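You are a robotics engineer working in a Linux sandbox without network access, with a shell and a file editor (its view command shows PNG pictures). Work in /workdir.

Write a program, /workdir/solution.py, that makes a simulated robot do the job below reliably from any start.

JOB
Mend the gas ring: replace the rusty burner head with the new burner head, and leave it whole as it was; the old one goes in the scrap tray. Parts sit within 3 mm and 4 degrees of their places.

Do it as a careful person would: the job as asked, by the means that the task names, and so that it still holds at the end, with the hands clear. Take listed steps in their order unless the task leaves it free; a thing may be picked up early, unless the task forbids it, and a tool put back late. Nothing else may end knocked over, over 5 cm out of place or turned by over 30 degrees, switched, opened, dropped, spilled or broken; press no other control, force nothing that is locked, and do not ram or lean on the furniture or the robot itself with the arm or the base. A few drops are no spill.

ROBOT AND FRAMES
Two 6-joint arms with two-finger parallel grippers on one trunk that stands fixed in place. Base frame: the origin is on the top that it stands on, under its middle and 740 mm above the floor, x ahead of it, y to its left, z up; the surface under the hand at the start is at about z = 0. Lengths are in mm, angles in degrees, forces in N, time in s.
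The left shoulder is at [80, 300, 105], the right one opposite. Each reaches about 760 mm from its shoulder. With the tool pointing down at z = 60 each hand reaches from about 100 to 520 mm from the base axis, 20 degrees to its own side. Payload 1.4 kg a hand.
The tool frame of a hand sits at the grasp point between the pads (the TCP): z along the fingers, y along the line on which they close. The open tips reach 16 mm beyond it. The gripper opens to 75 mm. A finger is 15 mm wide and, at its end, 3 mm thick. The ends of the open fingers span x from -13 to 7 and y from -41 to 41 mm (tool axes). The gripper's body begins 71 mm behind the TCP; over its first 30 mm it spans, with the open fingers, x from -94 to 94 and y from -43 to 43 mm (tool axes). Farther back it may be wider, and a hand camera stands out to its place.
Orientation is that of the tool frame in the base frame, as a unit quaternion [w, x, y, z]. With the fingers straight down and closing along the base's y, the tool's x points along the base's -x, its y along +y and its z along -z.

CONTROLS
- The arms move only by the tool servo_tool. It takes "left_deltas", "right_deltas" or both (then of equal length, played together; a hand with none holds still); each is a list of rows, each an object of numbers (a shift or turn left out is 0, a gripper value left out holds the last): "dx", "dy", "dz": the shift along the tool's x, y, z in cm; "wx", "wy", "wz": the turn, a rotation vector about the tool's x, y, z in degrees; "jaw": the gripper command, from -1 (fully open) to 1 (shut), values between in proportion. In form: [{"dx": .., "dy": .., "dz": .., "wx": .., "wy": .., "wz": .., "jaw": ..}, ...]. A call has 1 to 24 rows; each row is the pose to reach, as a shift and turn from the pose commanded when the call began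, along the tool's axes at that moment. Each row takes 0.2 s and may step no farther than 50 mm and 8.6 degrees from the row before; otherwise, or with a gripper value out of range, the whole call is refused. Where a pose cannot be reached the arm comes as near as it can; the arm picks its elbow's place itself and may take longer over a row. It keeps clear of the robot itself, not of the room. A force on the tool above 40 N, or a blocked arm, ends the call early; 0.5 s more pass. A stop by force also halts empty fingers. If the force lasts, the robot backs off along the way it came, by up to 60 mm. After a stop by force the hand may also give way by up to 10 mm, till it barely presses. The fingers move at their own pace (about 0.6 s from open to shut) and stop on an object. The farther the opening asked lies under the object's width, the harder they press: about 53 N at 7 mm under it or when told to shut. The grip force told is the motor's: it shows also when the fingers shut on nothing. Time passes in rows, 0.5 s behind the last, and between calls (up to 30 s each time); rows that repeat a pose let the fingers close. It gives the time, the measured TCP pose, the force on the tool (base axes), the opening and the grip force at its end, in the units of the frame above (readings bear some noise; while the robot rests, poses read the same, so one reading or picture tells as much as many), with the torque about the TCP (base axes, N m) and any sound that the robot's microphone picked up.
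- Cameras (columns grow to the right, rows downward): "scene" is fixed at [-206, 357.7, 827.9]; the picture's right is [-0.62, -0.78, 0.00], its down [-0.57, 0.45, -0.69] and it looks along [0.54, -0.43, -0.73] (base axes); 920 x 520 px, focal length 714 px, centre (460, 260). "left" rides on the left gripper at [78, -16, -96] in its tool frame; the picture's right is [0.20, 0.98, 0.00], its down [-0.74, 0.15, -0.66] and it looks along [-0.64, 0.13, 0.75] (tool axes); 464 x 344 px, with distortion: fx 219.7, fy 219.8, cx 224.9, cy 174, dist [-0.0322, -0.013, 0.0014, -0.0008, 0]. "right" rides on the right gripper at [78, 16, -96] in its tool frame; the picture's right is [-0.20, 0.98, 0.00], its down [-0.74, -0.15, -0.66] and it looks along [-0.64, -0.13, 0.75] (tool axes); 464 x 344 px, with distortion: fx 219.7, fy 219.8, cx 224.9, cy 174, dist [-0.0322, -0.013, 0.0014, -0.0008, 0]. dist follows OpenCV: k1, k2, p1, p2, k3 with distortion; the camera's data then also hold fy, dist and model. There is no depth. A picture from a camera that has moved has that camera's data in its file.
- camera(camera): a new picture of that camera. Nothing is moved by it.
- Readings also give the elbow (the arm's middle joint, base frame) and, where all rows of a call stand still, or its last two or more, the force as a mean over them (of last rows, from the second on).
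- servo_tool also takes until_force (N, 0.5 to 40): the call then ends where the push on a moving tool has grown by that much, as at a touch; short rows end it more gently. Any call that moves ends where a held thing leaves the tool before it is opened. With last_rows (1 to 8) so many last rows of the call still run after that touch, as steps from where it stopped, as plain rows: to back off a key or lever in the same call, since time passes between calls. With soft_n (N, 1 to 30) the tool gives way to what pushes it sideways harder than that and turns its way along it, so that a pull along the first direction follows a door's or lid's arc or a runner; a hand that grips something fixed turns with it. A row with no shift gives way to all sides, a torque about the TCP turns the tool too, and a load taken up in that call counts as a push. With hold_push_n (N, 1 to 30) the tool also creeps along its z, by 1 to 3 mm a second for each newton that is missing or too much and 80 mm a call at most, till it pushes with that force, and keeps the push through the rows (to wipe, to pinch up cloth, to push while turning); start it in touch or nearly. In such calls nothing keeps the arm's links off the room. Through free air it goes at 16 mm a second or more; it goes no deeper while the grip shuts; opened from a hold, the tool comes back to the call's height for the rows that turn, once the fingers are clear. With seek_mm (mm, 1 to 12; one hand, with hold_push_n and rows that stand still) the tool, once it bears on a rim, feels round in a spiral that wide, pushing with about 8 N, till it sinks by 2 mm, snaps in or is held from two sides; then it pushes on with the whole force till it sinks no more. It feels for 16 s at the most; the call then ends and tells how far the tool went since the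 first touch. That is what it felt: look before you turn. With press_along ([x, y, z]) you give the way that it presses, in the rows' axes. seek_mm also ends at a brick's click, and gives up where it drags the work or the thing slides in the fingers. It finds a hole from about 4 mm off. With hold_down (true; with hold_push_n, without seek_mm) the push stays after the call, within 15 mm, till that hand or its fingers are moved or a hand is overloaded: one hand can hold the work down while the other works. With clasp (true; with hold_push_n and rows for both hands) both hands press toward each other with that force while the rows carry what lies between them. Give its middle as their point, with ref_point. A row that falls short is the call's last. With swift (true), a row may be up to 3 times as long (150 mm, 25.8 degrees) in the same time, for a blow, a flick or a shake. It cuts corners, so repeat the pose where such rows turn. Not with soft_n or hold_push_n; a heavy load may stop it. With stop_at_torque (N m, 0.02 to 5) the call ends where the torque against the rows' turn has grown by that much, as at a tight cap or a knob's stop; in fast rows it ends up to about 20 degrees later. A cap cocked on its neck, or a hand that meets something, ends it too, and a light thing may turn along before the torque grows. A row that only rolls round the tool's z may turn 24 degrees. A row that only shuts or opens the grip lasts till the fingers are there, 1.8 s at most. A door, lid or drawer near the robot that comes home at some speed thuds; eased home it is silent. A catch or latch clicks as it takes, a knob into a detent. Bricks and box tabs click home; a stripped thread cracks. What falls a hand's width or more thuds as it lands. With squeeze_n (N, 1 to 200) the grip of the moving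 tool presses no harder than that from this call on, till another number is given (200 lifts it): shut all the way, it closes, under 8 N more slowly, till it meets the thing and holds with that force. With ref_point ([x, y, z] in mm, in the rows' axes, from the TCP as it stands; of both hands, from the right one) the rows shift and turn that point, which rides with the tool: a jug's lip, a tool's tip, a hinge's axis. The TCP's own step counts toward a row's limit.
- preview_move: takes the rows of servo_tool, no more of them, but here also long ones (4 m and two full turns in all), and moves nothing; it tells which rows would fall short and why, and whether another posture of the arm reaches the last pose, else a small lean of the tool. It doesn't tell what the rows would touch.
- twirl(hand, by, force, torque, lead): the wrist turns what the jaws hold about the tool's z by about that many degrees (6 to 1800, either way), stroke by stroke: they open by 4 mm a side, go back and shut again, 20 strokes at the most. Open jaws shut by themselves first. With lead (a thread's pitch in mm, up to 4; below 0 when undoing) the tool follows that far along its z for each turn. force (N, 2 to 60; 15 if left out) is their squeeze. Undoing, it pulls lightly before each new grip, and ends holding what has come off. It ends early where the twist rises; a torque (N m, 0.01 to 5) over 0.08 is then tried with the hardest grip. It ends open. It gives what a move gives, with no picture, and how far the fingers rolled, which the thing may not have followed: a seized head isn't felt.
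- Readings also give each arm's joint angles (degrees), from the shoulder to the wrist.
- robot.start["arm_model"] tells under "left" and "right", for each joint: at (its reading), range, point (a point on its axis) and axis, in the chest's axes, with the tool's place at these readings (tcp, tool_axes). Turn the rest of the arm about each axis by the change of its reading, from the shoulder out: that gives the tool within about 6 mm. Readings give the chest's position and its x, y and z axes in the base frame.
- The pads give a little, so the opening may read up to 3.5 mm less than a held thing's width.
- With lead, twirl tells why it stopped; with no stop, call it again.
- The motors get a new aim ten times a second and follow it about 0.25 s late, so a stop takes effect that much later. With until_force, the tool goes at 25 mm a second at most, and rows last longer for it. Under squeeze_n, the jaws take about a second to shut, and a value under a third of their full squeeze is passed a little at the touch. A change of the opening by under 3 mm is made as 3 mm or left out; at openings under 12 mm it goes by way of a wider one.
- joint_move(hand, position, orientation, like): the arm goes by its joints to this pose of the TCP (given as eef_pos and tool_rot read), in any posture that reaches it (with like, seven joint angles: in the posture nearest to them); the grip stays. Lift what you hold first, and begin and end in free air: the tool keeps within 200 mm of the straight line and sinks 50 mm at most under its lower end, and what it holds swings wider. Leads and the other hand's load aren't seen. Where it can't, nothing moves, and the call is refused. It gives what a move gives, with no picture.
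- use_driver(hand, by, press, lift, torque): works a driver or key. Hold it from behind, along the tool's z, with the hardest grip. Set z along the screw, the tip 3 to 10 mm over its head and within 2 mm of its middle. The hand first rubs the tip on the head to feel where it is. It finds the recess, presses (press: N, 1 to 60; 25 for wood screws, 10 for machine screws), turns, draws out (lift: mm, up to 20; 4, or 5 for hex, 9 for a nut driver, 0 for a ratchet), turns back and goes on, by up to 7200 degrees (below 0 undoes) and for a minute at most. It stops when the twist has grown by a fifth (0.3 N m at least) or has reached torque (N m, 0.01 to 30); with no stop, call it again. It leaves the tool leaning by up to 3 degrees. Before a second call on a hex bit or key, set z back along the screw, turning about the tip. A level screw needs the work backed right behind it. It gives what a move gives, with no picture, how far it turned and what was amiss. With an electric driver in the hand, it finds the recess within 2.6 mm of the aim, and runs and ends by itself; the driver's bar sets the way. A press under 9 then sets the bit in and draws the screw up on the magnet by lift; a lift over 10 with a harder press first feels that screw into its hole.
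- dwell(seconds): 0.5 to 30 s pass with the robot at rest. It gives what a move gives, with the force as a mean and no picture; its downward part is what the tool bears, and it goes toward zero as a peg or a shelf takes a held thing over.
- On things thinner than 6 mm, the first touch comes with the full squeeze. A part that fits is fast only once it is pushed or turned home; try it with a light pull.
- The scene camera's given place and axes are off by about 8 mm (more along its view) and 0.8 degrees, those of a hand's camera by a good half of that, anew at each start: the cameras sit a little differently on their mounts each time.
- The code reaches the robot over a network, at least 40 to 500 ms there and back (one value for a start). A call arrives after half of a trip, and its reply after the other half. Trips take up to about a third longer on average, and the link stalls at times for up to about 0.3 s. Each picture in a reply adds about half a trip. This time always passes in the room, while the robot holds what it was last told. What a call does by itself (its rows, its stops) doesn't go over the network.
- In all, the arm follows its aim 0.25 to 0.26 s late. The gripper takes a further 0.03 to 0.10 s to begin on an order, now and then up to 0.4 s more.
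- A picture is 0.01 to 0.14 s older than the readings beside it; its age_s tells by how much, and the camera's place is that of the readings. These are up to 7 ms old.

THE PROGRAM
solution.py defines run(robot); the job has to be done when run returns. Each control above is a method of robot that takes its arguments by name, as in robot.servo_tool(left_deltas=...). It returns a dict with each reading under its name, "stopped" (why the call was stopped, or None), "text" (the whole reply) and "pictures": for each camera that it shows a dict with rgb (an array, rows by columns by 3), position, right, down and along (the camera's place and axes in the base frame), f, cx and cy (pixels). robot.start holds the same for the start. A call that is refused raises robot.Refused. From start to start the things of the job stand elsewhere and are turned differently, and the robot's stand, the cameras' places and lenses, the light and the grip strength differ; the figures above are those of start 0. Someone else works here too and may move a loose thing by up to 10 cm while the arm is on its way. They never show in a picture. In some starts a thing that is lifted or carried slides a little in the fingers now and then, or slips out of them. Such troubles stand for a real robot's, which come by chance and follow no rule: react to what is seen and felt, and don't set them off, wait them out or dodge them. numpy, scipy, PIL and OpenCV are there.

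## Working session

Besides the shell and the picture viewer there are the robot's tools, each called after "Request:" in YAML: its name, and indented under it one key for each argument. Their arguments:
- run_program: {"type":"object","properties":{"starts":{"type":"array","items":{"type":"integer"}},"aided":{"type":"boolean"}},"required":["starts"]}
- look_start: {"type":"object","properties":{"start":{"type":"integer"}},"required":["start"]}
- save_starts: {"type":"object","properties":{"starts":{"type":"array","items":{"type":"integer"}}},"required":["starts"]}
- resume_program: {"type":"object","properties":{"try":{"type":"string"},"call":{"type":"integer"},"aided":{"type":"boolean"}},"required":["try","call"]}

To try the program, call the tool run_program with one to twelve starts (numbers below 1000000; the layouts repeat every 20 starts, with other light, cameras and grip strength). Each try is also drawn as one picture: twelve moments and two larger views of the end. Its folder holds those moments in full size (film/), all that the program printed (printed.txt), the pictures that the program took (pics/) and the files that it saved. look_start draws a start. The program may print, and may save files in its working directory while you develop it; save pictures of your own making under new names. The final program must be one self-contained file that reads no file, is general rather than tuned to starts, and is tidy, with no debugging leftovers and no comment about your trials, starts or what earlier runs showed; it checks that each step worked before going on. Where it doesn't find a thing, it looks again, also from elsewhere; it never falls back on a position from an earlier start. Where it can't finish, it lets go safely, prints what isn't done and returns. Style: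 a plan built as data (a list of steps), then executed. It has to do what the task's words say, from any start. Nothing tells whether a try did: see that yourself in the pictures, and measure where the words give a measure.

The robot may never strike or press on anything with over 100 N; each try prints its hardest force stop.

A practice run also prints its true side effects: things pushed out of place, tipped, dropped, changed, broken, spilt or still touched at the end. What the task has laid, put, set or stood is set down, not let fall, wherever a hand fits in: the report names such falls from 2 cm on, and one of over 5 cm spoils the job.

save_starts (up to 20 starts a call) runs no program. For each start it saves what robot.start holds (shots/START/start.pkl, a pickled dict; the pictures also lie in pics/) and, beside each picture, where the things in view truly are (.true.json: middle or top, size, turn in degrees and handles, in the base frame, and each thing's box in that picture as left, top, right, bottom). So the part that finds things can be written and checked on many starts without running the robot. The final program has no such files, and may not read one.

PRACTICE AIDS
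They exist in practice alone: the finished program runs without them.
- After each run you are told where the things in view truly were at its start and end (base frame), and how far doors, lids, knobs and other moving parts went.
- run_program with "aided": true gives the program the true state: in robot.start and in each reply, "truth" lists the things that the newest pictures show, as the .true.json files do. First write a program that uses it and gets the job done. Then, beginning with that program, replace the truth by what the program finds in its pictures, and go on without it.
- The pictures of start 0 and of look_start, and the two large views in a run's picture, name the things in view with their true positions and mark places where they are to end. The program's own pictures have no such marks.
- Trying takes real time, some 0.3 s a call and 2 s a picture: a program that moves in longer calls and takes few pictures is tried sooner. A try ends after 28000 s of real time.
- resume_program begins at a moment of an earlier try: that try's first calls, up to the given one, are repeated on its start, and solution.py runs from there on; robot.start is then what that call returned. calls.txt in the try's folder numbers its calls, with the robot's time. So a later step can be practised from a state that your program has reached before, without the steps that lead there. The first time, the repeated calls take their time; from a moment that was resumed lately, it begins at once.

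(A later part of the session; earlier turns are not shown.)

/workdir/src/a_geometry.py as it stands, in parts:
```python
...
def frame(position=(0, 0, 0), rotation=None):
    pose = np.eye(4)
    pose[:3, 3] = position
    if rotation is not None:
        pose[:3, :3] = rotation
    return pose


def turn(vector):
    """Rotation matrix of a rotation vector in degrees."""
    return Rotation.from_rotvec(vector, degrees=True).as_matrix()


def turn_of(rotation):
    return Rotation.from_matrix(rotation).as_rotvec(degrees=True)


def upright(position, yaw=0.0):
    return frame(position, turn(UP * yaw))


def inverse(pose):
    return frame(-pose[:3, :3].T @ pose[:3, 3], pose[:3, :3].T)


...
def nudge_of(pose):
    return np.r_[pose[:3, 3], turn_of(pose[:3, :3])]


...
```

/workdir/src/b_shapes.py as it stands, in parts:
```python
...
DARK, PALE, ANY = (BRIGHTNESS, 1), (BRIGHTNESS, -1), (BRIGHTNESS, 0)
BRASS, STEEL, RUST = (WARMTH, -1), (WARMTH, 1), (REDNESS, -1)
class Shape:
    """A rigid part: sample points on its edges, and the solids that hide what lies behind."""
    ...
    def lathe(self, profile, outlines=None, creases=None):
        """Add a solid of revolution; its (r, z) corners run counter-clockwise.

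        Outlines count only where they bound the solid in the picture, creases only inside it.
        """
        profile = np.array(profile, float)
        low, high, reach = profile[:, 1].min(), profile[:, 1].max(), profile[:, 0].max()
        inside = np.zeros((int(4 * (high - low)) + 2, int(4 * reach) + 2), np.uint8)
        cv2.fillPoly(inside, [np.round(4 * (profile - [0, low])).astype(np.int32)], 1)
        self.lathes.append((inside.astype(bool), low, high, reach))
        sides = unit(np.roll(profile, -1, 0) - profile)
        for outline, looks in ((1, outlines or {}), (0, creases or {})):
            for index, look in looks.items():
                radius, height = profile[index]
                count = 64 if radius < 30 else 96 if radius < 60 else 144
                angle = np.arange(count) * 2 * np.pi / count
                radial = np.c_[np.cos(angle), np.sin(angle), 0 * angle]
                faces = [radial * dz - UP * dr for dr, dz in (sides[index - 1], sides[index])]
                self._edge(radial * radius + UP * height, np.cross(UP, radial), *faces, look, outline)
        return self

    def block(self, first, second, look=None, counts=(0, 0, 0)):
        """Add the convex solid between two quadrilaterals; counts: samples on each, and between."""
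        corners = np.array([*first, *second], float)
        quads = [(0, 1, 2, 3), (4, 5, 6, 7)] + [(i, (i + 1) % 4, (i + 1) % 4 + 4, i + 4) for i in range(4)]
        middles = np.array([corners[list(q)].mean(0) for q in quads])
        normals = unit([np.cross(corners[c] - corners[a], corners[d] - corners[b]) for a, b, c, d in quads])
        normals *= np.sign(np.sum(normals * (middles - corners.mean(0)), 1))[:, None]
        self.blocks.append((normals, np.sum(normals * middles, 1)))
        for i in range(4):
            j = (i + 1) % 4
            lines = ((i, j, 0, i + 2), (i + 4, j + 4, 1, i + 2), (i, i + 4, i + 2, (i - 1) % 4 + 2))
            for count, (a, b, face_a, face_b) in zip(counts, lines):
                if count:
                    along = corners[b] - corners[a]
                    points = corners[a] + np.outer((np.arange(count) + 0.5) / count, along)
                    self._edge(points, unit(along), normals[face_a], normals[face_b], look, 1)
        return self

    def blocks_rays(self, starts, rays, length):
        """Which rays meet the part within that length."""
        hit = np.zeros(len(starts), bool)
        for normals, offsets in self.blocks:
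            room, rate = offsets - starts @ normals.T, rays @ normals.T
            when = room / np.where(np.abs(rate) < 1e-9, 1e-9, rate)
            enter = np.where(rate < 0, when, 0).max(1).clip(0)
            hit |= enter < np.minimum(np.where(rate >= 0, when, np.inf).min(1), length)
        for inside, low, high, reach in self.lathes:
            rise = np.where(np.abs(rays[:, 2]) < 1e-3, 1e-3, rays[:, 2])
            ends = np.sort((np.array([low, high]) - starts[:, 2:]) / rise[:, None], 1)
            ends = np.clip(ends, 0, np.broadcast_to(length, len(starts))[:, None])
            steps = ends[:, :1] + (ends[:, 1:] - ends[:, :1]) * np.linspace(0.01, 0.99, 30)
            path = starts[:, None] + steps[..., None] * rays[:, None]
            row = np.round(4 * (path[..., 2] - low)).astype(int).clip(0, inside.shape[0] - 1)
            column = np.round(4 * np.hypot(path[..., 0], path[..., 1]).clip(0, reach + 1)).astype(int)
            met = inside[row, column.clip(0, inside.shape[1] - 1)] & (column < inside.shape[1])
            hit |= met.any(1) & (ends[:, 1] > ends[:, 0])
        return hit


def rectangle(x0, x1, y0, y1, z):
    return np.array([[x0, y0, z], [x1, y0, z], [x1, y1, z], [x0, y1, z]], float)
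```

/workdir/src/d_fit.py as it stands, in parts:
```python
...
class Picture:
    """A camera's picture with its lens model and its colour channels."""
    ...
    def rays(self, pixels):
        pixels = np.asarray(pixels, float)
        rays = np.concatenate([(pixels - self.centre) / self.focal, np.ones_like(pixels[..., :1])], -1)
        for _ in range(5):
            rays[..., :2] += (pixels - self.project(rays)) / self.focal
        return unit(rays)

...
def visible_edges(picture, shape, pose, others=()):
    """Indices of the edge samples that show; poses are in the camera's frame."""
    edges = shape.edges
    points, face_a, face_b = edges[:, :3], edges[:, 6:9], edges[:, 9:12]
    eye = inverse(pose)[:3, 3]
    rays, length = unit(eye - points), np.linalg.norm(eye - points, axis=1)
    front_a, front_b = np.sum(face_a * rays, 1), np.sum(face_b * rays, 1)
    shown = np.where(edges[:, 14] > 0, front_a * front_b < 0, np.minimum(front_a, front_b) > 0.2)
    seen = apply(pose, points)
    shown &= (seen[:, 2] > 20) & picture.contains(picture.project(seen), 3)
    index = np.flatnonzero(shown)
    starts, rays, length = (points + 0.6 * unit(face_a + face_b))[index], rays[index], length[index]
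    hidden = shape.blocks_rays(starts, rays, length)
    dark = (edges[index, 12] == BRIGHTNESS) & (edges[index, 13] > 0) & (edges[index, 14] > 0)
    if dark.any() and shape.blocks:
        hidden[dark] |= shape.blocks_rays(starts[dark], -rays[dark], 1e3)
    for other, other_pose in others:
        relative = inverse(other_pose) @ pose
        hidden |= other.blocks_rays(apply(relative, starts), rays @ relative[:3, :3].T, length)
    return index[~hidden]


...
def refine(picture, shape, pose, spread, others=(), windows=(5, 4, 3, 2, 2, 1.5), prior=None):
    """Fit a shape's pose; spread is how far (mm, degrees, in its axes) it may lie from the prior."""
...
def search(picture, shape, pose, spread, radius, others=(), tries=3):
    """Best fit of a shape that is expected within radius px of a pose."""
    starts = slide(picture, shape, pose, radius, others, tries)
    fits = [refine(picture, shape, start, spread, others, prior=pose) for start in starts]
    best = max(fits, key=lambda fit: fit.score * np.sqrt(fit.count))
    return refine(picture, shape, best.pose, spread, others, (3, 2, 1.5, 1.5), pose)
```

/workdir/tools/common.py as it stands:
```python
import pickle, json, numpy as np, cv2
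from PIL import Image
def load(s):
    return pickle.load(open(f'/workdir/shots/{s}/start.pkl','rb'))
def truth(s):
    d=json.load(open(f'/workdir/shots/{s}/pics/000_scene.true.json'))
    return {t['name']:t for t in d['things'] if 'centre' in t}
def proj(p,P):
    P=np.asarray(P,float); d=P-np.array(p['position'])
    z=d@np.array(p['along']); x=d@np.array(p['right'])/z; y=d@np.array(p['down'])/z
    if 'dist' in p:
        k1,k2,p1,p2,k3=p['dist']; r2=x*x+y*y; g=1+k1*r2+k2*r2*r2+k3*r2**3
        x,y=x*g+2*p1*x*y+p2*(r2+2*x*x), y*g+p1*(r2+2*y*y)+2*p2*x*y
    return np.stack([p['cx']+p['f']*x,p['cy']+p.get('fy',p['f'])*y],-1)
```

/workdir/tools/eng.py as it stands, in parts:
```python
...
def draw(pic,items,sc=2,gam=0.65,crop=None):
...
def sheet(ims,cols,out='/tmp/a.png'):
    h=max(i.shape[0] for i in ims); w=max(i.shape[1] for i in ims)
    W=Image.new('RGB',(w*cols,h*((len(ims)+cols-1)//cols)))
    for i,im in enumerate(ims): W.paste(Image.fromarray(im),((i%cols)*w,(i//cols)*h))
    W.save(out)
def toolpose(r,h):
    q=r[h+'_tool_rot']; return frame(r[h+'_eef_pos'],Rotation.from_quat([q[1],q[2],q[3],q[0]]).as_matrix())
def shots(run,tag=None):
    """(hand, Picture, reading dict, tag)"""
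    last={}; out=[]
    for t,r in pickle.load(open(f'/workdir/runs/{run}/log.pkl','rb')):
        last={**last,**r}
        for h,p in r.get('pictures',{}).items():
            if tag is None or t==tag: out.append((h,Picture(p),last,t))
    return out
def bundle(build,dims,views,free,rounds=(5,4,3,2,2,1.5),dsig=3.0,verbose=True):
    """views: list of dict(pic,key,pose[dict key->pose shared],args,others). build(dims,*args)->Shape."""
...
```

View /tmp/a.png

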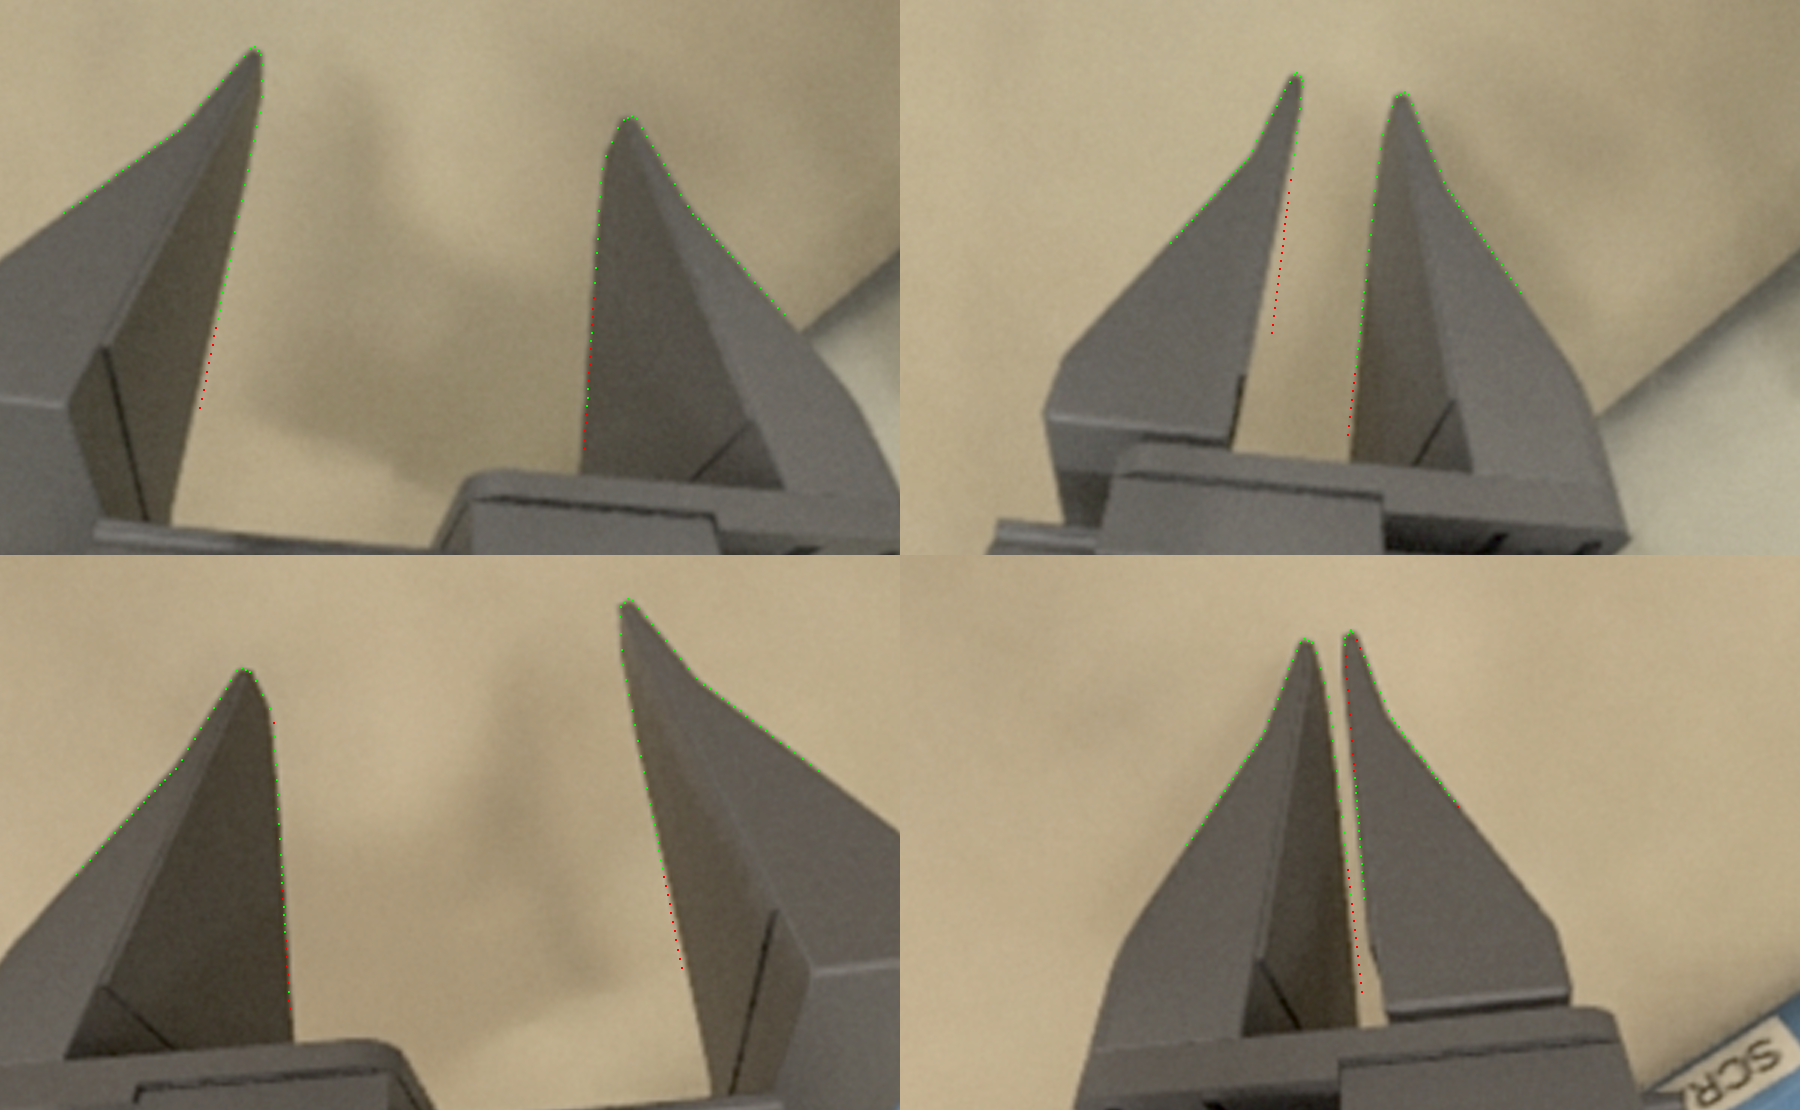

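```bash
cd /workdir/tools; cat > cal_fingers.py <<'E'
from eng import *
def build(d,gap):
    s=Shape()
    def sect(zf,zb,t,sg):
        f=(16-zf)/50; g=(16-zb)/50
        xf=d['f0']+(d['f1']-d['f0'])*f; xb=d['b0']+(d['b1']-d['b0'])*g
        yf=sg*(gap/2+d['y0']+d['toe']*f); yb=sg*(gap/2+d['y0']+d['toe']*g)
        return np.array([[xb,yb,zb],[xf,yf,zf],[xf,yf+sg*t,zf],[xb,yb+sg*t,zb]])
    for sg in (-1,1):
        s.block(sect(d['zt'],d['zb'],d['t0'],sg),sect(d['zk'],d['zk'],d['t1'],sg),DARK,(3,0,10))
        s.block(sect(d['zk'],d['zk'],d['t1'],sg),sect(-30,-30,d['t2'],sg),DARK,(0,0,18))
    return s
def mount(h):
    sg=1 if h=='left' else -1
    R=np.column_stack([[sg*0.203,0.979,0],[-0.738,sg*0.153,-0.657],[-0.643,sg*0.1335,0.754]])
    return frame([78,-sg*16.1,-96.2],Rotation.from_matrix(R).as_matrix())
dims=dict(f0=5,f1=16,b0=-6,b1=-22,t0=2.,t1=5,t2=22,zk=-2,zt=16,zb=16,y0=0,toe=1)
if __name__=='__main__':
    views=[]
    for run in ('003_start1','003_start8','003_start18'):
        for h,pic,r,t in shots(run,'fingers'):
            g=r[h+'_finger_gap']
            if g>3: views.append(dict(pic=pic,key=(run,h),args=(round(g,1),),spread=[2.7]*3+[.3]*3,h=h))
    for s in range(20):
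        d=load(s)
        for h in ('left','right'):
            if s not in (1,8,18): views.append(dict(pic=Picture(d['pictures'][h]),key=(s,h),args=(round(d[h+'_finger_gap'],1),),spread=[2.7]*3+[.3]*3,h=h))
    np.set_printoptions(precision=2,suppress=True)
    for it in range(5):
        P={}
        for v in views:
            if v['key'] not in P: P[v['key']]=search(v['pic'],build(dims,*v['args']),inverse(mount(v['h'])),[4,4,4,.3,.3,.3],18)
            v['pose']=P[v['key']].pose
        use=[v for v in views if P[v['key']].score>(0.3 if it<2 else 0.6)]
        dims,poses=bundle(build,dims,use,list(dims),(4,3,2,2,1.5),dsig=3)
        offs=np.array([nudge_of(mount(k[1])@p) for k,p in poses.items()]); m=offs.mean(0); print(len(offs),m,offs.std(0))
        for k in ('f0','f1','b0','b1'): dims[k]+=m[0]
        for k in ('zt','zb','zk'): dims[k]+=m[2]
    print({k:round(float(v),2) for k,v in dims.items()})
    for h in ('left','right'): print(h,np.mean([nudge_of(mount(k[1])@p) for k,p in poses.items() if k[1]==h],0))
    print(np.sort([f.score for f in P.values()]))
    sheet([draw(v['pic'],[(build(dims,*v['args']),poses[v['key']],())],2,crop=(75,115,375,300)) for v in (views[10],views[13],views[15],views[19])],2)
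E
time python cal_fingers.py
```

```text
numpy/_core/fromnumeric.py:3860: RuntimeWarning: Mean of empty slice.
  return _methods._mean(a, axis=axis, dtype=dtype,
numpy/_core/_methods.py:144: RuntimeWarning: invalid value encountered in scalar divide
  ret = ret.dtype.type(ret / rcount)
Traceback (most recent call last):
  File "/workdir/tools/cal_fingers.py", line 35, in <module>
    dims,poses=bundle(build,dims,use,list(dims),(4,3,2,2,1.5),dsig=3)
               ~~~~~~^^^^^^^^^^^^^^^^^^^^^^^^^^^^^^^^^^^^^^^^^^^^^^^^
  File "/workdir/tools/eng.py", line 55, in bundle
    if verbose: print('score %.2f min %.2f'%(np.mean(sc),np.min(sc)),' '.join('%s=%.2f(%.2f)'%(k,dims[k],C[i]) for i,k in enumerate(free)))
                                                         ~~~~~~^^^^
ValueError: zero-size array to reduction operation minimum which has no identity

real	0m2.887s
user	0m2.455s
sys	0m0.496s
```

View /tmp/a.png

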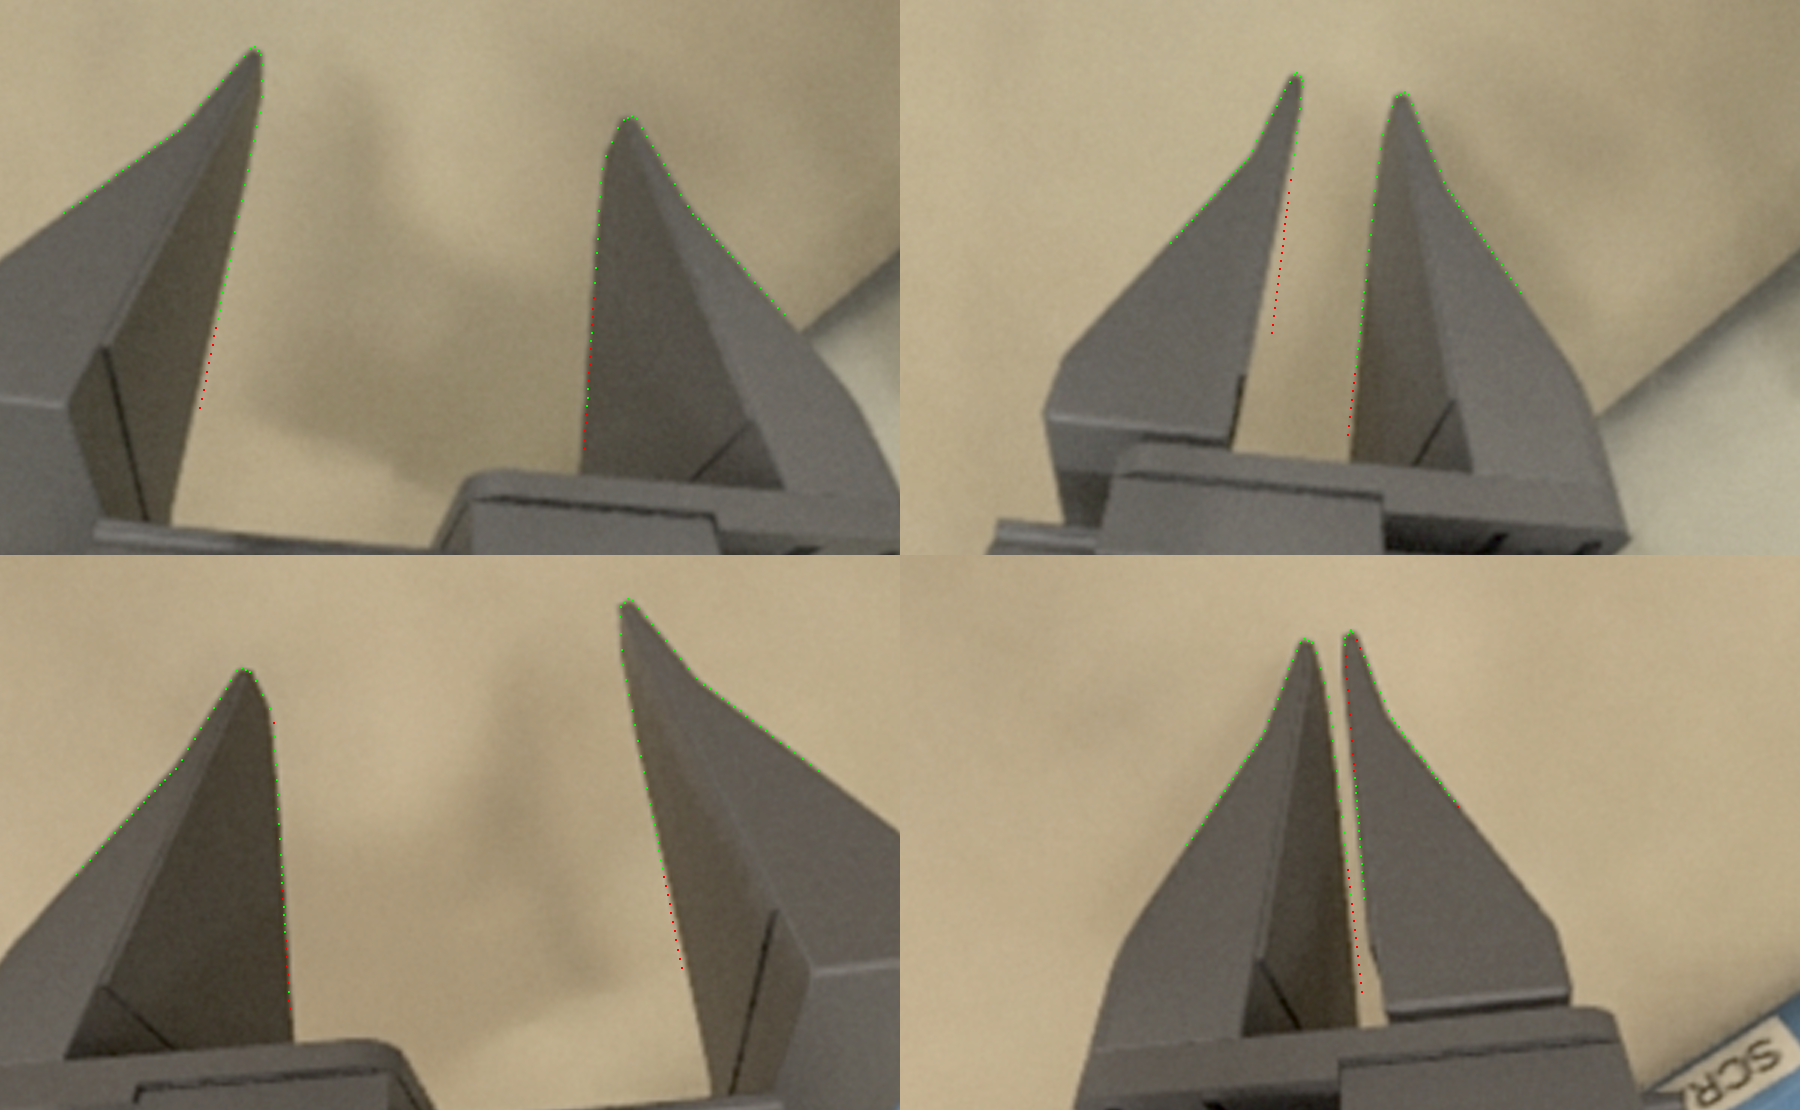

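```bash
cd /workdir/tools; python - <<'E'
from cal_fingers import *
pic=shots('003_start8','fingers')[0][1]; M=mount('left')
def tri(a,b,sg):
    ra,rb=[M[:3,:3]@pic.rays(np.array(x,float)) for x in (a,b)]
    oa,ob=M[:3,3]-[0,sg*37.5,0],M[:3,3]-[0,sg*3.05,0]
    t=np.linalg.lstsq(np.c_[ra,-rb],ob-oa,rcond=None)[0]; return np.round((oa+t[0]*ra+ob+t[1]*rb)/2,1)
print('A tip',tri((159.5,131),(216.5,141),-1),'knee',tri((135,157.5),(204,169),-1),'pad',tri((109.5,230.5),(205.5,241.5),-1),'base',tri((97,250.5),(201.5,263),-1))
print('B tip',tri((284,153.5),(231.5,144),1),'back',tri((277,165),(226,156),1),'knee',tri((302,182),(245,176),1),'pad',tri((324.5,254),(243,246),1),'baseknee',tri((359,247),(290,243),1))
E
```

```text
A tip [ 5.2 -2.9 18.4] knee [ 5.4 -8.6 -9.8] pad [  5.2  -5.2 -51.2] base [  5.6  -6.  -59.7]
B tip [ 5.2  0.4 17.7] back [-3.7 -1.2 16.6] knee [ 0.5  8.9 -3.4] pad [  5.1   3.3 -51.1] baseknee [  1.2  25.8 -44.1]
```

```bash
cd /workdir/tools; sed -i 's/^dims=dict(.*/dims=dict(f0=5,f1=5,b0=-5,b1=-24,t0=2.,t1=6,t2=17,zk=-7,zt=17,zb=16,y0=0,toe=3)/; s/(0.3 if it<2 else 0.6)/(0.2 if it<2 else 0.6)/' cal_fingers.py; time python cal_fingers.py
```

```text
score 0.80 min 0.37 f0=7.74(0.43) f1=7.83(0.43) b0=-2.88(0.62) b1=-46.35(0.62) t0=3.01(0.07) t1=6.59(0.07) t2=13.27(0.19) zk=-12.01(0.47) zt=14.64(0.45) zb=13.60(0.52) y0=-0.28(0.06) toe=2.24(0.09)
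40 [-2.16 -0.17 -0.93  0.03  0.03  0.04] [3.7  2.59 3.2  0.17 0.12 0.13]
score 0.95 min 0.83 f0=5.67(0.43) f1=5.67(0.43) b0=-4.64(0.62) b1=-48.81(0.59) t0=3.04(0.07) t1=6.59(0.07) t2=12.98(0.18) zk=-12.76(0.46) zt=13.93(0.44) zb=12.44(0.50) y0=-0.37(0.06) toe=2.41(0.09)
40 [-0.33 -0.26  0.88  0.03  0.08  0.05] [3.97 2.55 4.3  0.23 0.15 0.16]
score 0.95 min 0.83 f0=5.47(0.43) f1=5.40(0.43) b0=-5.11(0.62) b1=-49.42(0.59) t0=3.04(0.07) t1=6.58(0.07) t2=13.06(0.18) zk=-12.50(0.46) zt=14.21(0.44) zb=12.82(0.50) y0=-0.35(0.06) toe=2.40(0.09)
40 [-0.12 -0.26  0.59  0.03 -0.03  0.06] [3.97 2.55 4.3  0.23 0.15 0.16]
score 0.95 min 0.82 f0=5.41(0.43) f1=5.34(0.43) b0=-5.37(0.62) b1=-49.70(0.59) t0=3.04(0.07) t1=6.58(0.07) t2=13.13(0.18) zk=-12.29(0.46) zt=14.43(0.44) zb=13.02(0.50) y0=-0.34(0.06) toe=2.41(0.09)
40 [-0.05 -0.26  0.38  0.03 -0.05  0.06] [3.97 2.55 4.3  0.23 0.15 0.16]
score 0.95 min 0.82 f0=5.38(0.43) f1=5.31(0.43) b0=-5.51(0.62) b1=-49.85(0.59) t0=3.04(0.07) t1=6.58(0.07) t2=13.18(0.18) zk=-12.15(0.46) zt=14.57(0.44) zb=13.13(0.50) y0=-0.34(0.06) toe=2.41(0.09)
40 [-0.03 -0.26  0.24  0.03 -0.04  0.06] [3.97 2.55 4.3  0.23 0.15 0.17]
{'f0': 5.36, 'f1': 5.28, 'b0': -5.54, 'b1': -49.88, 't0': 3.04, 't1': 6.58, 't2': 13.18, 'zk': -11.91, 'zt': 14.81, 'zb': 13.36, 'y0': -0.34, 'toe': 2.41}
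left [-0.6  -0.84  0.33  0.02 -0.04  0.08]
right [ 0.55  0.33  0.15  0.05 -0.04  0.04]
[0.8  0.86 0.88 0.88 0.89 0.91 0.91 0.91 0.93 0.93 0.93 0.93 0.93 0.93
 0.93 0.93 0.94 0.94 0.94 0.94 0.95 0.95 0.95 0.95 0.95 0.95 0.95 0.95
 0.95 0.95 0.95 0.95 0.96 0.96 0.96 0.96 0.96 0.96 0.97 0.97]
real	0m21.987s
user	0m19.912s
sys	0m1.150s
```

```bash
cd /workdir/tools; cat > pm.py <<'E'
from eng import *
from cal_fingers import mount
from functools import lru_cache
@lru_cache(None)
def fingers(gap):
    s=Shape()
    def sect(z,t,sg,zb=None):
        zb=z if zb is None else zb
        yf=sg*(gap/2-0.28+0.048*(16-z)); yb=sg*(gap/2-0.28+0.048*(16-zb)); xb=-3.8-0.887*(16-zb)
        return np.array([[xb,yb,zb],[6,yf,z],[6,yf+sg*t,z],[xb,yb+sg*t,zb]])
    for sg in (-1,1):
        s.block(sect(16,3.04,sg,14.5),sect(-10.7,6.58,sg),DARK,(3,0,10))
        s.block(sect(-10.7,6.58,sg),sect(-28.8,13.2,sg),DARK,(0,0,18))
    return s
@lru_cache(None)
def handmask(gap):
    s=Shape()
    def sect(z,t,sg):
        y=sg*(gap/2-1.2); xb=-5-0.887*(16-z)
        return np.array([[xb,y,z],[7,y,z],[7,y+sg*t,z],[xb,y+sg*t,z]])
    for sg in (-1,1):
        s.block(sect(17,5,sg),sect(-10,10,sg)); s.block(sect(-10,10,sg),sect(-66,38,sg))
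    s.block(rectangle(-60,22,-90,90,-62),rectangle(-60,22,-90,90,-100))
    return s
def calib(pic,h,gap): 
    f=search(pic,fingers(round(gap,1)),inverse(mount(h)),[4,4,4,.3,.3,.3],20); return inverse(f.pose)
def support(d,s=None):
    s=s or Shape()
    s.lathe([(d['hi'],62),(d['ho'],62),(d['ho'],d['hz']),(d['hi'],d['hz'])],{1:DARK,2:DARK})
    for k in range(4):
        R=turn(UP*(45+90*k+d.get('a',0))).T; w=d['w']
        s.block(rectangle(d['pi'],d['po'],-w,w,d['pb'])@R,rectangle(d['pi'],d['po'],-w,w,d['pt'])@R,DARK,(0,0,0)) 
        sec=lambda x:np.array([[x,-w,d['pb']],[x,w,d['pb']],[x,w,d['pt']],[x,-w,d['pt']]])@R
        s.blocks.pop(); s.block(sec(d['pi']),sec(d['po']),DARK,(3,3,18))
        s.block(rectangle(d['li'],d['po'],-w,w,d['hz'])@R,rectangle(d['li'],d['po'],-w,w,d['pb'])@R,DARK,(0,0,12))
    return s
def ring(d,s=None):
    s=s or Shape()
    return s.lathe([(d['ri'],86),(d['ro'],86),(d['ro'],d['rz']),(d['rt'],d['rtop']),(d['ri'],d['rtop'])],{1:BRASS,2:BRASS,3:BRASS,4:BRASS},{3:ANY,4:(BRIGHTNESS,0)})
def body(d,s=None):
    s=s or Shape()
    s.block(rectangle(-d['bx'],d['bx'],d['y0'],d['y1'],6),rectangle(-d['bx'],d['bx'],d['y0'],d['y1'],d['bz']),PALE,(0,40,0))
    s.lathe([(0,d['bz']),(d['tr'],d['bz']),(d['tr'],62),(0,62)],{1:ANY,2:ANY})
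    return s
def whole(d):
    s=support(d); ring(d,s); body(d,s); s.lathe([(0,88),(19,88),(19,108),(0,110)]); return s
D=dict(hi=80,ho=90,hz=68,w=2.5,pi=30,po=90,pb=112,pt=124,li=79,ri=24,ro=40,rz=95,rt=36,rtop=101,bx=120,y0=-105,y1=110,bz=61,tr=99,a=0)
E
cat > cal_stove.py <<'E'
from pm import *
np.set_printoptions(precision=1,suppress=True,linewidth=150)
views=[]; D=dict(D)
for run,s in (('002_start0',0),('003_start1',1),('003_start8',8),('003_start18',18)):
    d=load(s); M=calib(Picture(d['pictures']['left']),'left',75); t=truth(s)['flame ring']; S=upright([*t['centre'][:2],0],t['yaw'])
    for i,(h,pic,r,tag) in enumerate(shots(run,'pic')):
        if h!='left' or r['left_finger_gap']<70: continue
        T=toolpose(r,h); views.append(dict(pic=pic,key=(s,i),p0=inverse(T@M)@S,others=[(handmask(75),inverse(M))],T=T,M=M,S=S,q=r['left_joint angles']))
for it in range(3):
    sh=whole(D)
    for v in views:
        f=search(v['pic'],sh,v['p0'],[20,20,20,6,6,6],40,v['others']); f=refine(v['pic'],sh,f.pose,[20,20,20,6,6,6],v['others'],(8,6,5,4,3,2,1.5)); v['pose']=f.pose; v['sc']=f.score
    D,poses=bundle(whole,D,views,[k for k in D if k not in ('ho',)],(5,4,3,2,2,1.5))
for v in views:
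    Tt=v['S']@inverse(poses[v['key']])@inverse(v['M']); print(v['key'],'%.2f'%v['sc'],Tt[:3,3]-v['T'][:3,3],turn_of(Tt[:3,:3]@v['T'][:3,:3].T),np.array(v['q']))
sheet([draw(v['pic'],[(whole(D),poses[v['key']],v['others'])],2,crop=(50,0,420,240)) for v in (views[2],views[7],views[12],views[25])],2)
E
time python cal_stove.py
```

```text
score 0.82 min 0.69 hi=80.00(3.00) hz=68.00(3.00) w=2.13(0.05) pi=31.05(0.34) po=92.87(0.55) pb=111.42(0.27) pt=124.21(0.32) li=82.28(0.54) ri=24.20(0.15) ro=38.55(0.20) rz=97.58(0.34) rt=36.29(0.22) rtop=102.28(0.19) bx=116.70(0.66) y0=-106.98(0.60) y1=106.72(0.61) bz=58.81(0.14) tr=98.20(0.55) a=0.04(0.04)
score 0.83 min 0.74 hi=80.00(3.00) hz=68.00(3.00) w=2.14(0.05) pi=31.15(0.33) po=92.95(0.55) pb=111.45(0.27) pt=124.24(0.32) li=82.44(0.54) ri=24.22(0.15) ro=38.58(0.20) rz=97.61(0.34) rt=36.32(0.22) rtop=102.29(0.19) bx=116.71(0.66) y0=-107.02(0.60) y1=106.73(0.61) bz=58.90(0.14) tr=98.27(0.55) a=0.04(0.04)
score 0.83 min 0.74 hi=80.00(3.00) hz=68.00(3.00) w=2.14(0.05) pi=31.16(0.33) po=92.98(0.55) pb=111.47(0.27) pt=124.26(0.32) li=82.47(0.54) ri=24.23(0.15) ro=38.59(0.20) rz=97.63(0.34) rt=36.33(0.22) rtop=102.30(0.19) bx=116.75(0.66) y0=-107.06(0.60) y1=106.76(0.61) bz=58.90(0.14) tr=98.30(0.55) a=0.04(0.04)
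(0, 0) 0.83 [-0.4 -7.2 -1. ] [-1.9 -3.   1.7] [26.8  8.3  0.  85.7 81.  90.1 -0.2]
(0, 1) 0.84 [-0.8 -7.5 -1.3] [-1.9 -2.9  1.6] [26.7  8.6  0.  85.6 80.9 90.1  0. ]
(0, 2) 0.86 [-0.2 -7.8 -2.5] [-1.8 -3.3  1.7] [26.4  4.4  0.  92.2 83.3 89.7 -0.2]
(0, 3) 0.84 [-0.5 -7.5  1.5] [-2.1 -2.7  1.6] [26.8 -0.8  0.  94.3 71.7 90.2  0.3]
(0, 4) 0.89 [-1.4 -7.   3.9] [-2.3 -2.7  1.4] [26.7 -7.4  0.  90.9 71.5 90.   0.2]
(0, 5) 0.90 [ 0.2 -8.2 -2. ] [-1.9 -3.   2. ] [ 26.7  -4.4   0.  101.4  82.7  90.3   0.2]
(0, 6) 0.81 [-3.4 -9.3  0.1] [-2.  -2.5  1.7] [ 34.    1.3   0.   94.1  76.9  90.9 -52.4]
(0, 7) 0.86 [ 0.2 -3.2  0.9] [-1.7 -3.6  1.4] [19.3  1.7  0.  93.8 76.5 88.9 52.2]
(0, 8) 0.90 [-0.1 -7.3 -2.3] [-1.8 -3.   1.9] [26.5  5.9  0.  92.3 81.6 89.7  0.3]
(0, 13) 0.89 [-0.2 -7.5 -2.3] [-1.8 -3.   1.8] [26.6  5.8  0.  92.4 81.6 89.9  0.3]
(1, 0) 0.80 [ 1.4  1.5 -4.4] [-0.8  1.7  2. ] [41.  19.7  0.  71.4 83.7 90.5  0.1]
(1, 1) 0.82 [ 1.4  0.4 -3.9] [-0.5  1.5  2.3] [41.5 15.2  0.  79.  85.6 89.9  0.1]
(1, 2) 0.83 [ 0.3 -0.3 -4.4] [-0.6  1.9  1.5] [41.4  1.5  0.  92.3 71.3 89.8  0.1]
(1, 3) 0.74 [ 0.6 -1.  -5.1] [-0.7  1.8  1. ] [ 41.3 -16.1   0.  108.9  62.5  90.   -0.1]
(1, 4) 0.79 [-0.1 -1.7 -3.7] [-0.9  1.9  1.5] [33.6  1.5  0.  92.4 70.9 88.1 -7.7]
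(1, 5) 0.80 [ 1.8  1.4 -4.7] [-0.4  2.1  1.9] [48.4  2.3  0.  91.2 71.8 91.5  7. ]
(1, 6) 0.82 [-1.4  0.9 -5.8] [-0.4  2.   1.9] [ 47.3  14.    0.   79.   78.9  91.1 -39. ]
(1, 7) 0.81 [ 1.5  1.2 -3.5] [-0.6  1.5  1.7] [36.  14.8  0.  78.6 79.1 89.3 38.8]
(1, 8) 0.80 [ 1.3  1.4 -4.5] [-0.7  1.6  2. ] [41.  20.   0.  70.9 83.8 89.7  0.7]
(8, 0) 0.77 [ 1.9 -5.5 -4.7] [ 0.3 -1.2 -1.3] [56.4 21.   0.  70.  83.9 90.1  0.1]
(8, 1) 0.80 [ 2.  -6.  -4.9] [ 0.2 -1.3 -1.4] [57.2 16.5  0.  78.  85.8 90.1  0. ]
(8, 2) 0.83 [ 1.3 -6.6 -3.7] [ 0.6 -1.5 -1.5] [56.8  1.7  0.  91.5 71.8 89.7  0.2]
(8, 3) 0.74 [ 0.9 -6.6 -2.4] [ 0.7 -1.8 -1.2] [ 56.9 -16.    0.  108.8  62.   90.    0.1]
(8, 4) 0.79 [ 0.7 -6.3 -2.9] [ 0.6 -1.6 -1.2] [49.5  2.1  0.  91.5 71.2 88.1 -7.4]
(8, 5) 0.83 [ 2.1 -6.2 -4.6] [ 0.6 -1.4 -1.4] [64.2  2.6  0.  90.6 72.  91.6  7.2]
(8, 6) 0.81 [-1.1 -8.2 -4. ] [ 0.4 -1.5 -1.5] [ 62.1  14.6   0.   78.5  78.7  90.6 -40. ]
(8, 7) 0.78 [ 0.9 -3.7 -4.8] [ 0.2 -1.5 -1.9] [51.8 15.8  0.  77.1 79.7 89.8 39.8]
(8, 8) 0.77 [ 2.  -5.6 -4.5] [ 0.3 -1.4 -1.3] [56.8 20.   0.  70.9 83.6 89.7  0.3]
(18, 0) 0.84 [ 3.3  4.1 -4.3] [1.4 0.2 1.3] [57.6 14.   0.  79.1 81.6 90.3  0.1]
(18, 1) 0.84 [ 4.2  3.4 -4.1] [1.3 0.1 1.3] [57.9 10.1  0.  85.7 84.5 90.2  0. ]
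(18, 2) 0.87 [ 2.9  2.9 -5.2] [1.4 0.3 1.1] [57.7 -3.6  0.  96.9 72.1 89.8 -0.2]
(18, 3) 0.76 [ 2.9  2.5 -4.7] [1.6 0.6 0.8] [ 57.6 -22.    0.  112.9  63.7  89.7   0. ]
(18, 4) 0.85 [ 1.2  2.1 -4.2] [1.3 0.6 1. ] [49.8 -3.4  0.  97.3 71.2 88.2 -7.7]
(18, 5) 0.87 [ 5.1  4.5 -5.4] [1.5 0.2 1.2] [65.8 -3.2  0.  96.4 72.  91.8  7.7]
(18, 6) 0.86 [ 1.6  3.7 -5. ] [1.7 0.4 1.1] [ 63.7   8.6   0.   85.9  77.5  90.9 -39. ]
(18, 7) 0.83 [ 4.5  5.2 -5.3] [1.3 0.2 1.2] [52.3  9.   0.  85.4 77.9 89.4 39.1]
(18, 8) 0.84 [ 3.4  3.9 -4.4] [1.5 0.2 1.4] [57.2 13.9  0.  79.  82.  89.8  0.3]
real	0m37.713s
user	0m35.949s
sys	0m0.774s
```

View /tmp/a.png

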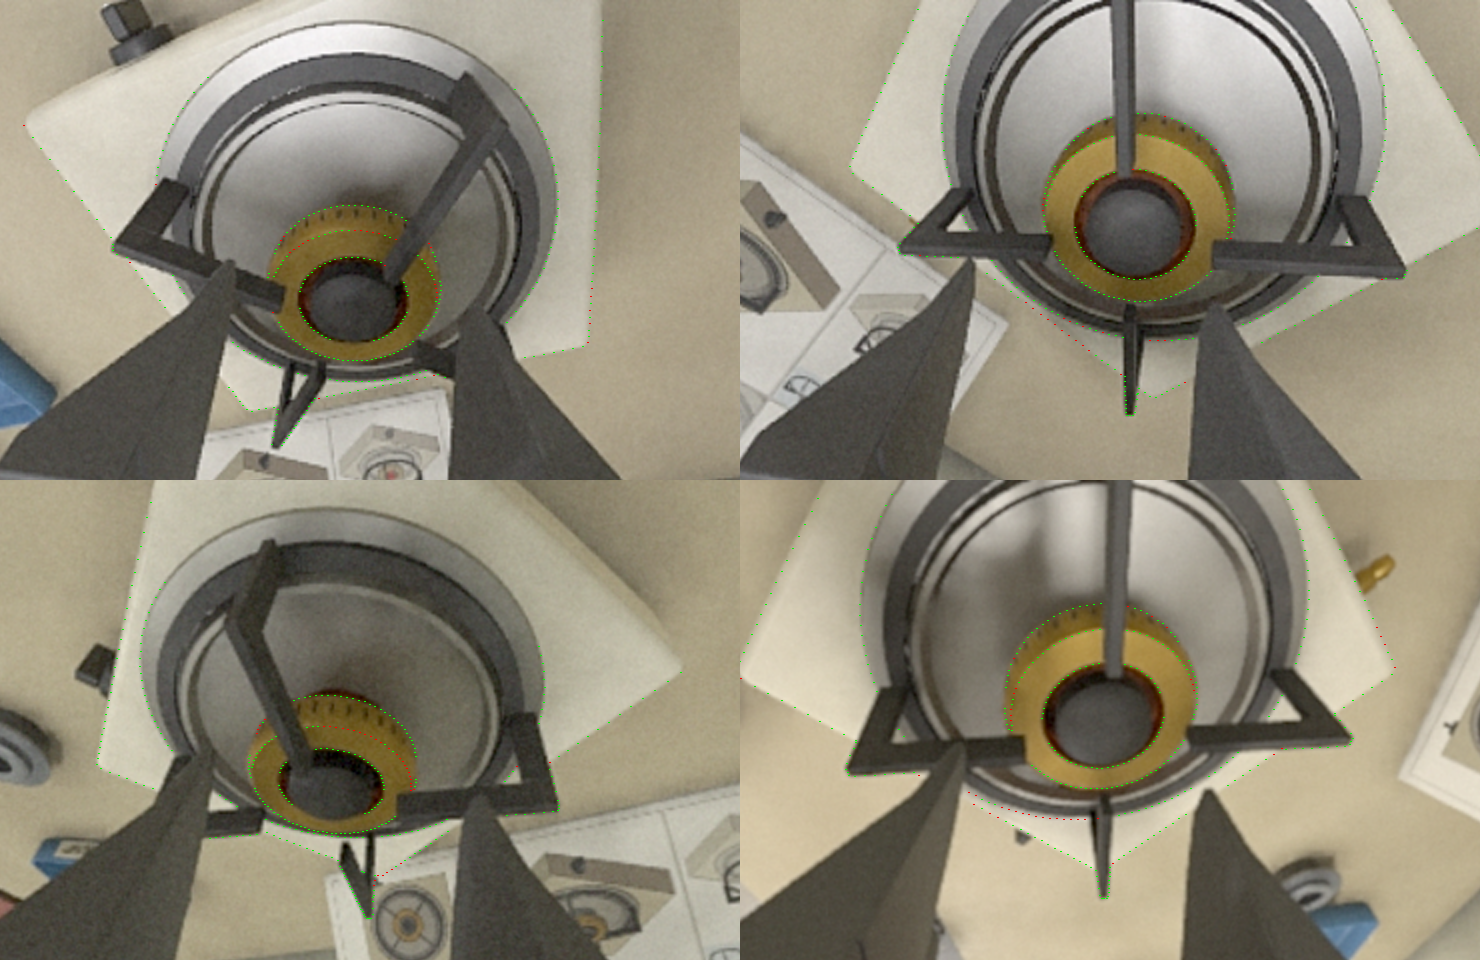

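```bash
cd /workdir; python - <<'E'
s=open('src/b_shapes.py').read()
s=s.replace("""        self.lathes.append((inside.astype(bool), low, high, reach))""","""        self.lathes.append((inside.astype(bool), low, high, reach, DARK in (outlines or {}).values()))""")
s=s.replace("self.blocks.append((normals, np.sum(normals * middles, 1)))","self.blocks.append((normals, np.sum(normals * middles, 1), look == DARK))")
s=s.replace('''def blocks_rays(self, starts, rays, length):
        """Which rays meet the part within that length."""''','''def blocks_rays(self, starts, rays, length, only_dark=False):
        """Which rays meet the part (or only its dark solids) within that length."""''')
s=s.replace("for normals, offsets in self.blocks:\n","for normals, offsets, dark in self.blocks:\n            if only_dark and not dark:\n                continue\n")
s=s.replace("for inside, low, high, reach in self.lathes:\n","for inside, low, high, reach, dark in self.lathes:\n            if only_dark and not dark:\n                continue\n")
open('src/b_shapes.py','w').write(s)
s=open('src/d_fit.py').read()
s=s.replace("shape.blocks_rays(starts[dark], -rays[dark], 1e3)","shape.blocks_rays(starts[dark], -rays[dark], 1e3, only_dark=True)")
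open('src/d_fit.py','w').write(s)
E
cd tools; python - <<'E'
s=open('cal_stove.py').read()
s=s.replace("views=[]; D=dict(D)","views=[]; D=dict(D,w=2.14,pi=31.2,po=93,pb=111.5,pt=124.2,li=82.5,ri=24.2,ro=38.6,rz=97.6,rt=36.3,rtop=102.3,bx=117,y0=-107,y1=107,bz=59,tr=98.3)").replace("range(3)","range(2)").replace("not in ('ho',)","not in ('ho','a','hi')").replace("for v in views:\n    Tt","for v in views[::9]:\n    Tt")
open('cal_stove.py','w').write(s)
E
python cal_stove.py
cat > cal_head.py <<'E'
from pm import *
np.set_printoptions(precision=1,suppress=True,linewidth=150)
def head(d):
    return Shape().lathe([(d['bi'],0),(d['bo'],0),(d['bo'],d['f0']),(d['fo'],d['f0']),(d['fo'],d['f1']),(d['co'],d['f1']),(d['co'],d['top']),(d['bi'],d['top'])],{1:STEEL,3:STEEL,4:STEEL,7:PALE},{7:ANY,6:ANY,5:ANY})
H=dict(bi=12,bo=26,f0=20,f1=24,fo=36,co=22.5,top=33)
d=load(0); M=calib(Picture(d['pictures']['right']),'right',75); t=truth(0)['new burner head']; S=upright([*t['centre'][:2],0]); views=[]
for i,(h,pic,r,tag) in enumerate(shots('002_start0','pic')):
    if h=='right':
        T=toolpose(r,h); f=search(pic,head(H),inverse(T@M)@S,[20,20,8,3,3,.01],30); views.append(dict(pic=pic,key=i,pose=f.pose,spread=[10,10,10,2,2,.01],T=T))
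H,poses=bundle(head,H,views,['bi','bo','f0','co','top'])
for v in views: print(nudge_of(v['T']@M@poses[v['key']]))
sheet([draw(v['pic'],[(head(H),poses[v['key']],())],4,crop=(170,y,290,y+100)) for v,y in zip(views,(35,58,120,125))],4)
E
python cal_head.py
```

```text
score 0.83 min 0.71 hz=70.22(0.10) w=2.20(0.02) pi=31.40(0.05) po=94.88(0.05) pb=112.39(0.10) pt=125.53(0.09) li=83.76(0.07) ri=24.74(0.03) ro=39.25(0.04) rz=98.67(0.24) rt=37.09(0.03) rtop=103.00(0.08) bx=119.12(0.09) y0=-109.28(0.08) y1=108.93(0.12) bz=58.75(0.13) tr=100.28(0.05)
score 0.83 min 0.71 hz=70.23(0.10) w=2.20(0.02) pi=31.41(0.05) po=94.88(0.05) pb=112.40(0.10) pt=125.54(0.09) li=83.76(0.07) ri=24.74(0.03) ro=39.25(0.04) rz=98.69(0.24) rt=37.10(0.03) rtop=103.01(0.08) bx=119.12(0.09) y0=-109.29(0.08) y1=108.93(0.12) bz=58.76(0.13) tr=100.28(0.05)
(0, 0) 0.85 [-2.6 -6.8  2.9] [-1.9 -3.   1.6] [26.8  8.3  0.  85.7 81.  90.1 -0.2]
(0, 13) 0.87 [-2.5 -7.   1.4] [-1.8 -3.   1.8] [26.6  5.8  0.  92.4 81.6 89.9  0.3]
(1, 8) 0.81 [-0.4  2.3 -0.7] [-0.7  1.7  2.1] [41.  20.   0.  70.9 83.8 89.7  0.7]
(8, 8) 0.81 [ 0.6 -4.2 -0.7] [ 0.4 -1.3 -1.4] [56.8 20.   0.  70.9 83.6 89.7  0.3]
(18, 8) 0.83 [ 2.1  5.6 -0.6] [1.4 0.2 1.3] [57.2 13.9  0.  79.  82.  89.8  0.3]
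score 0.61 min 0.52 bi=12.67(0.10) bo=26.19(0.40) f0=22.02(0.76) co=24.00(0.18) top=31.44(0.23)
[148.4 -96.4   0.4   0.8   3.3   0.1]
[150.6 -96.7   0.7  -0.5   4.4  -0. ]
[154.9 -98.3  -1.   -0.4   4.2   0. ]
[156.5 -96.4  -4.3   0.3   4.4   0. ]
```

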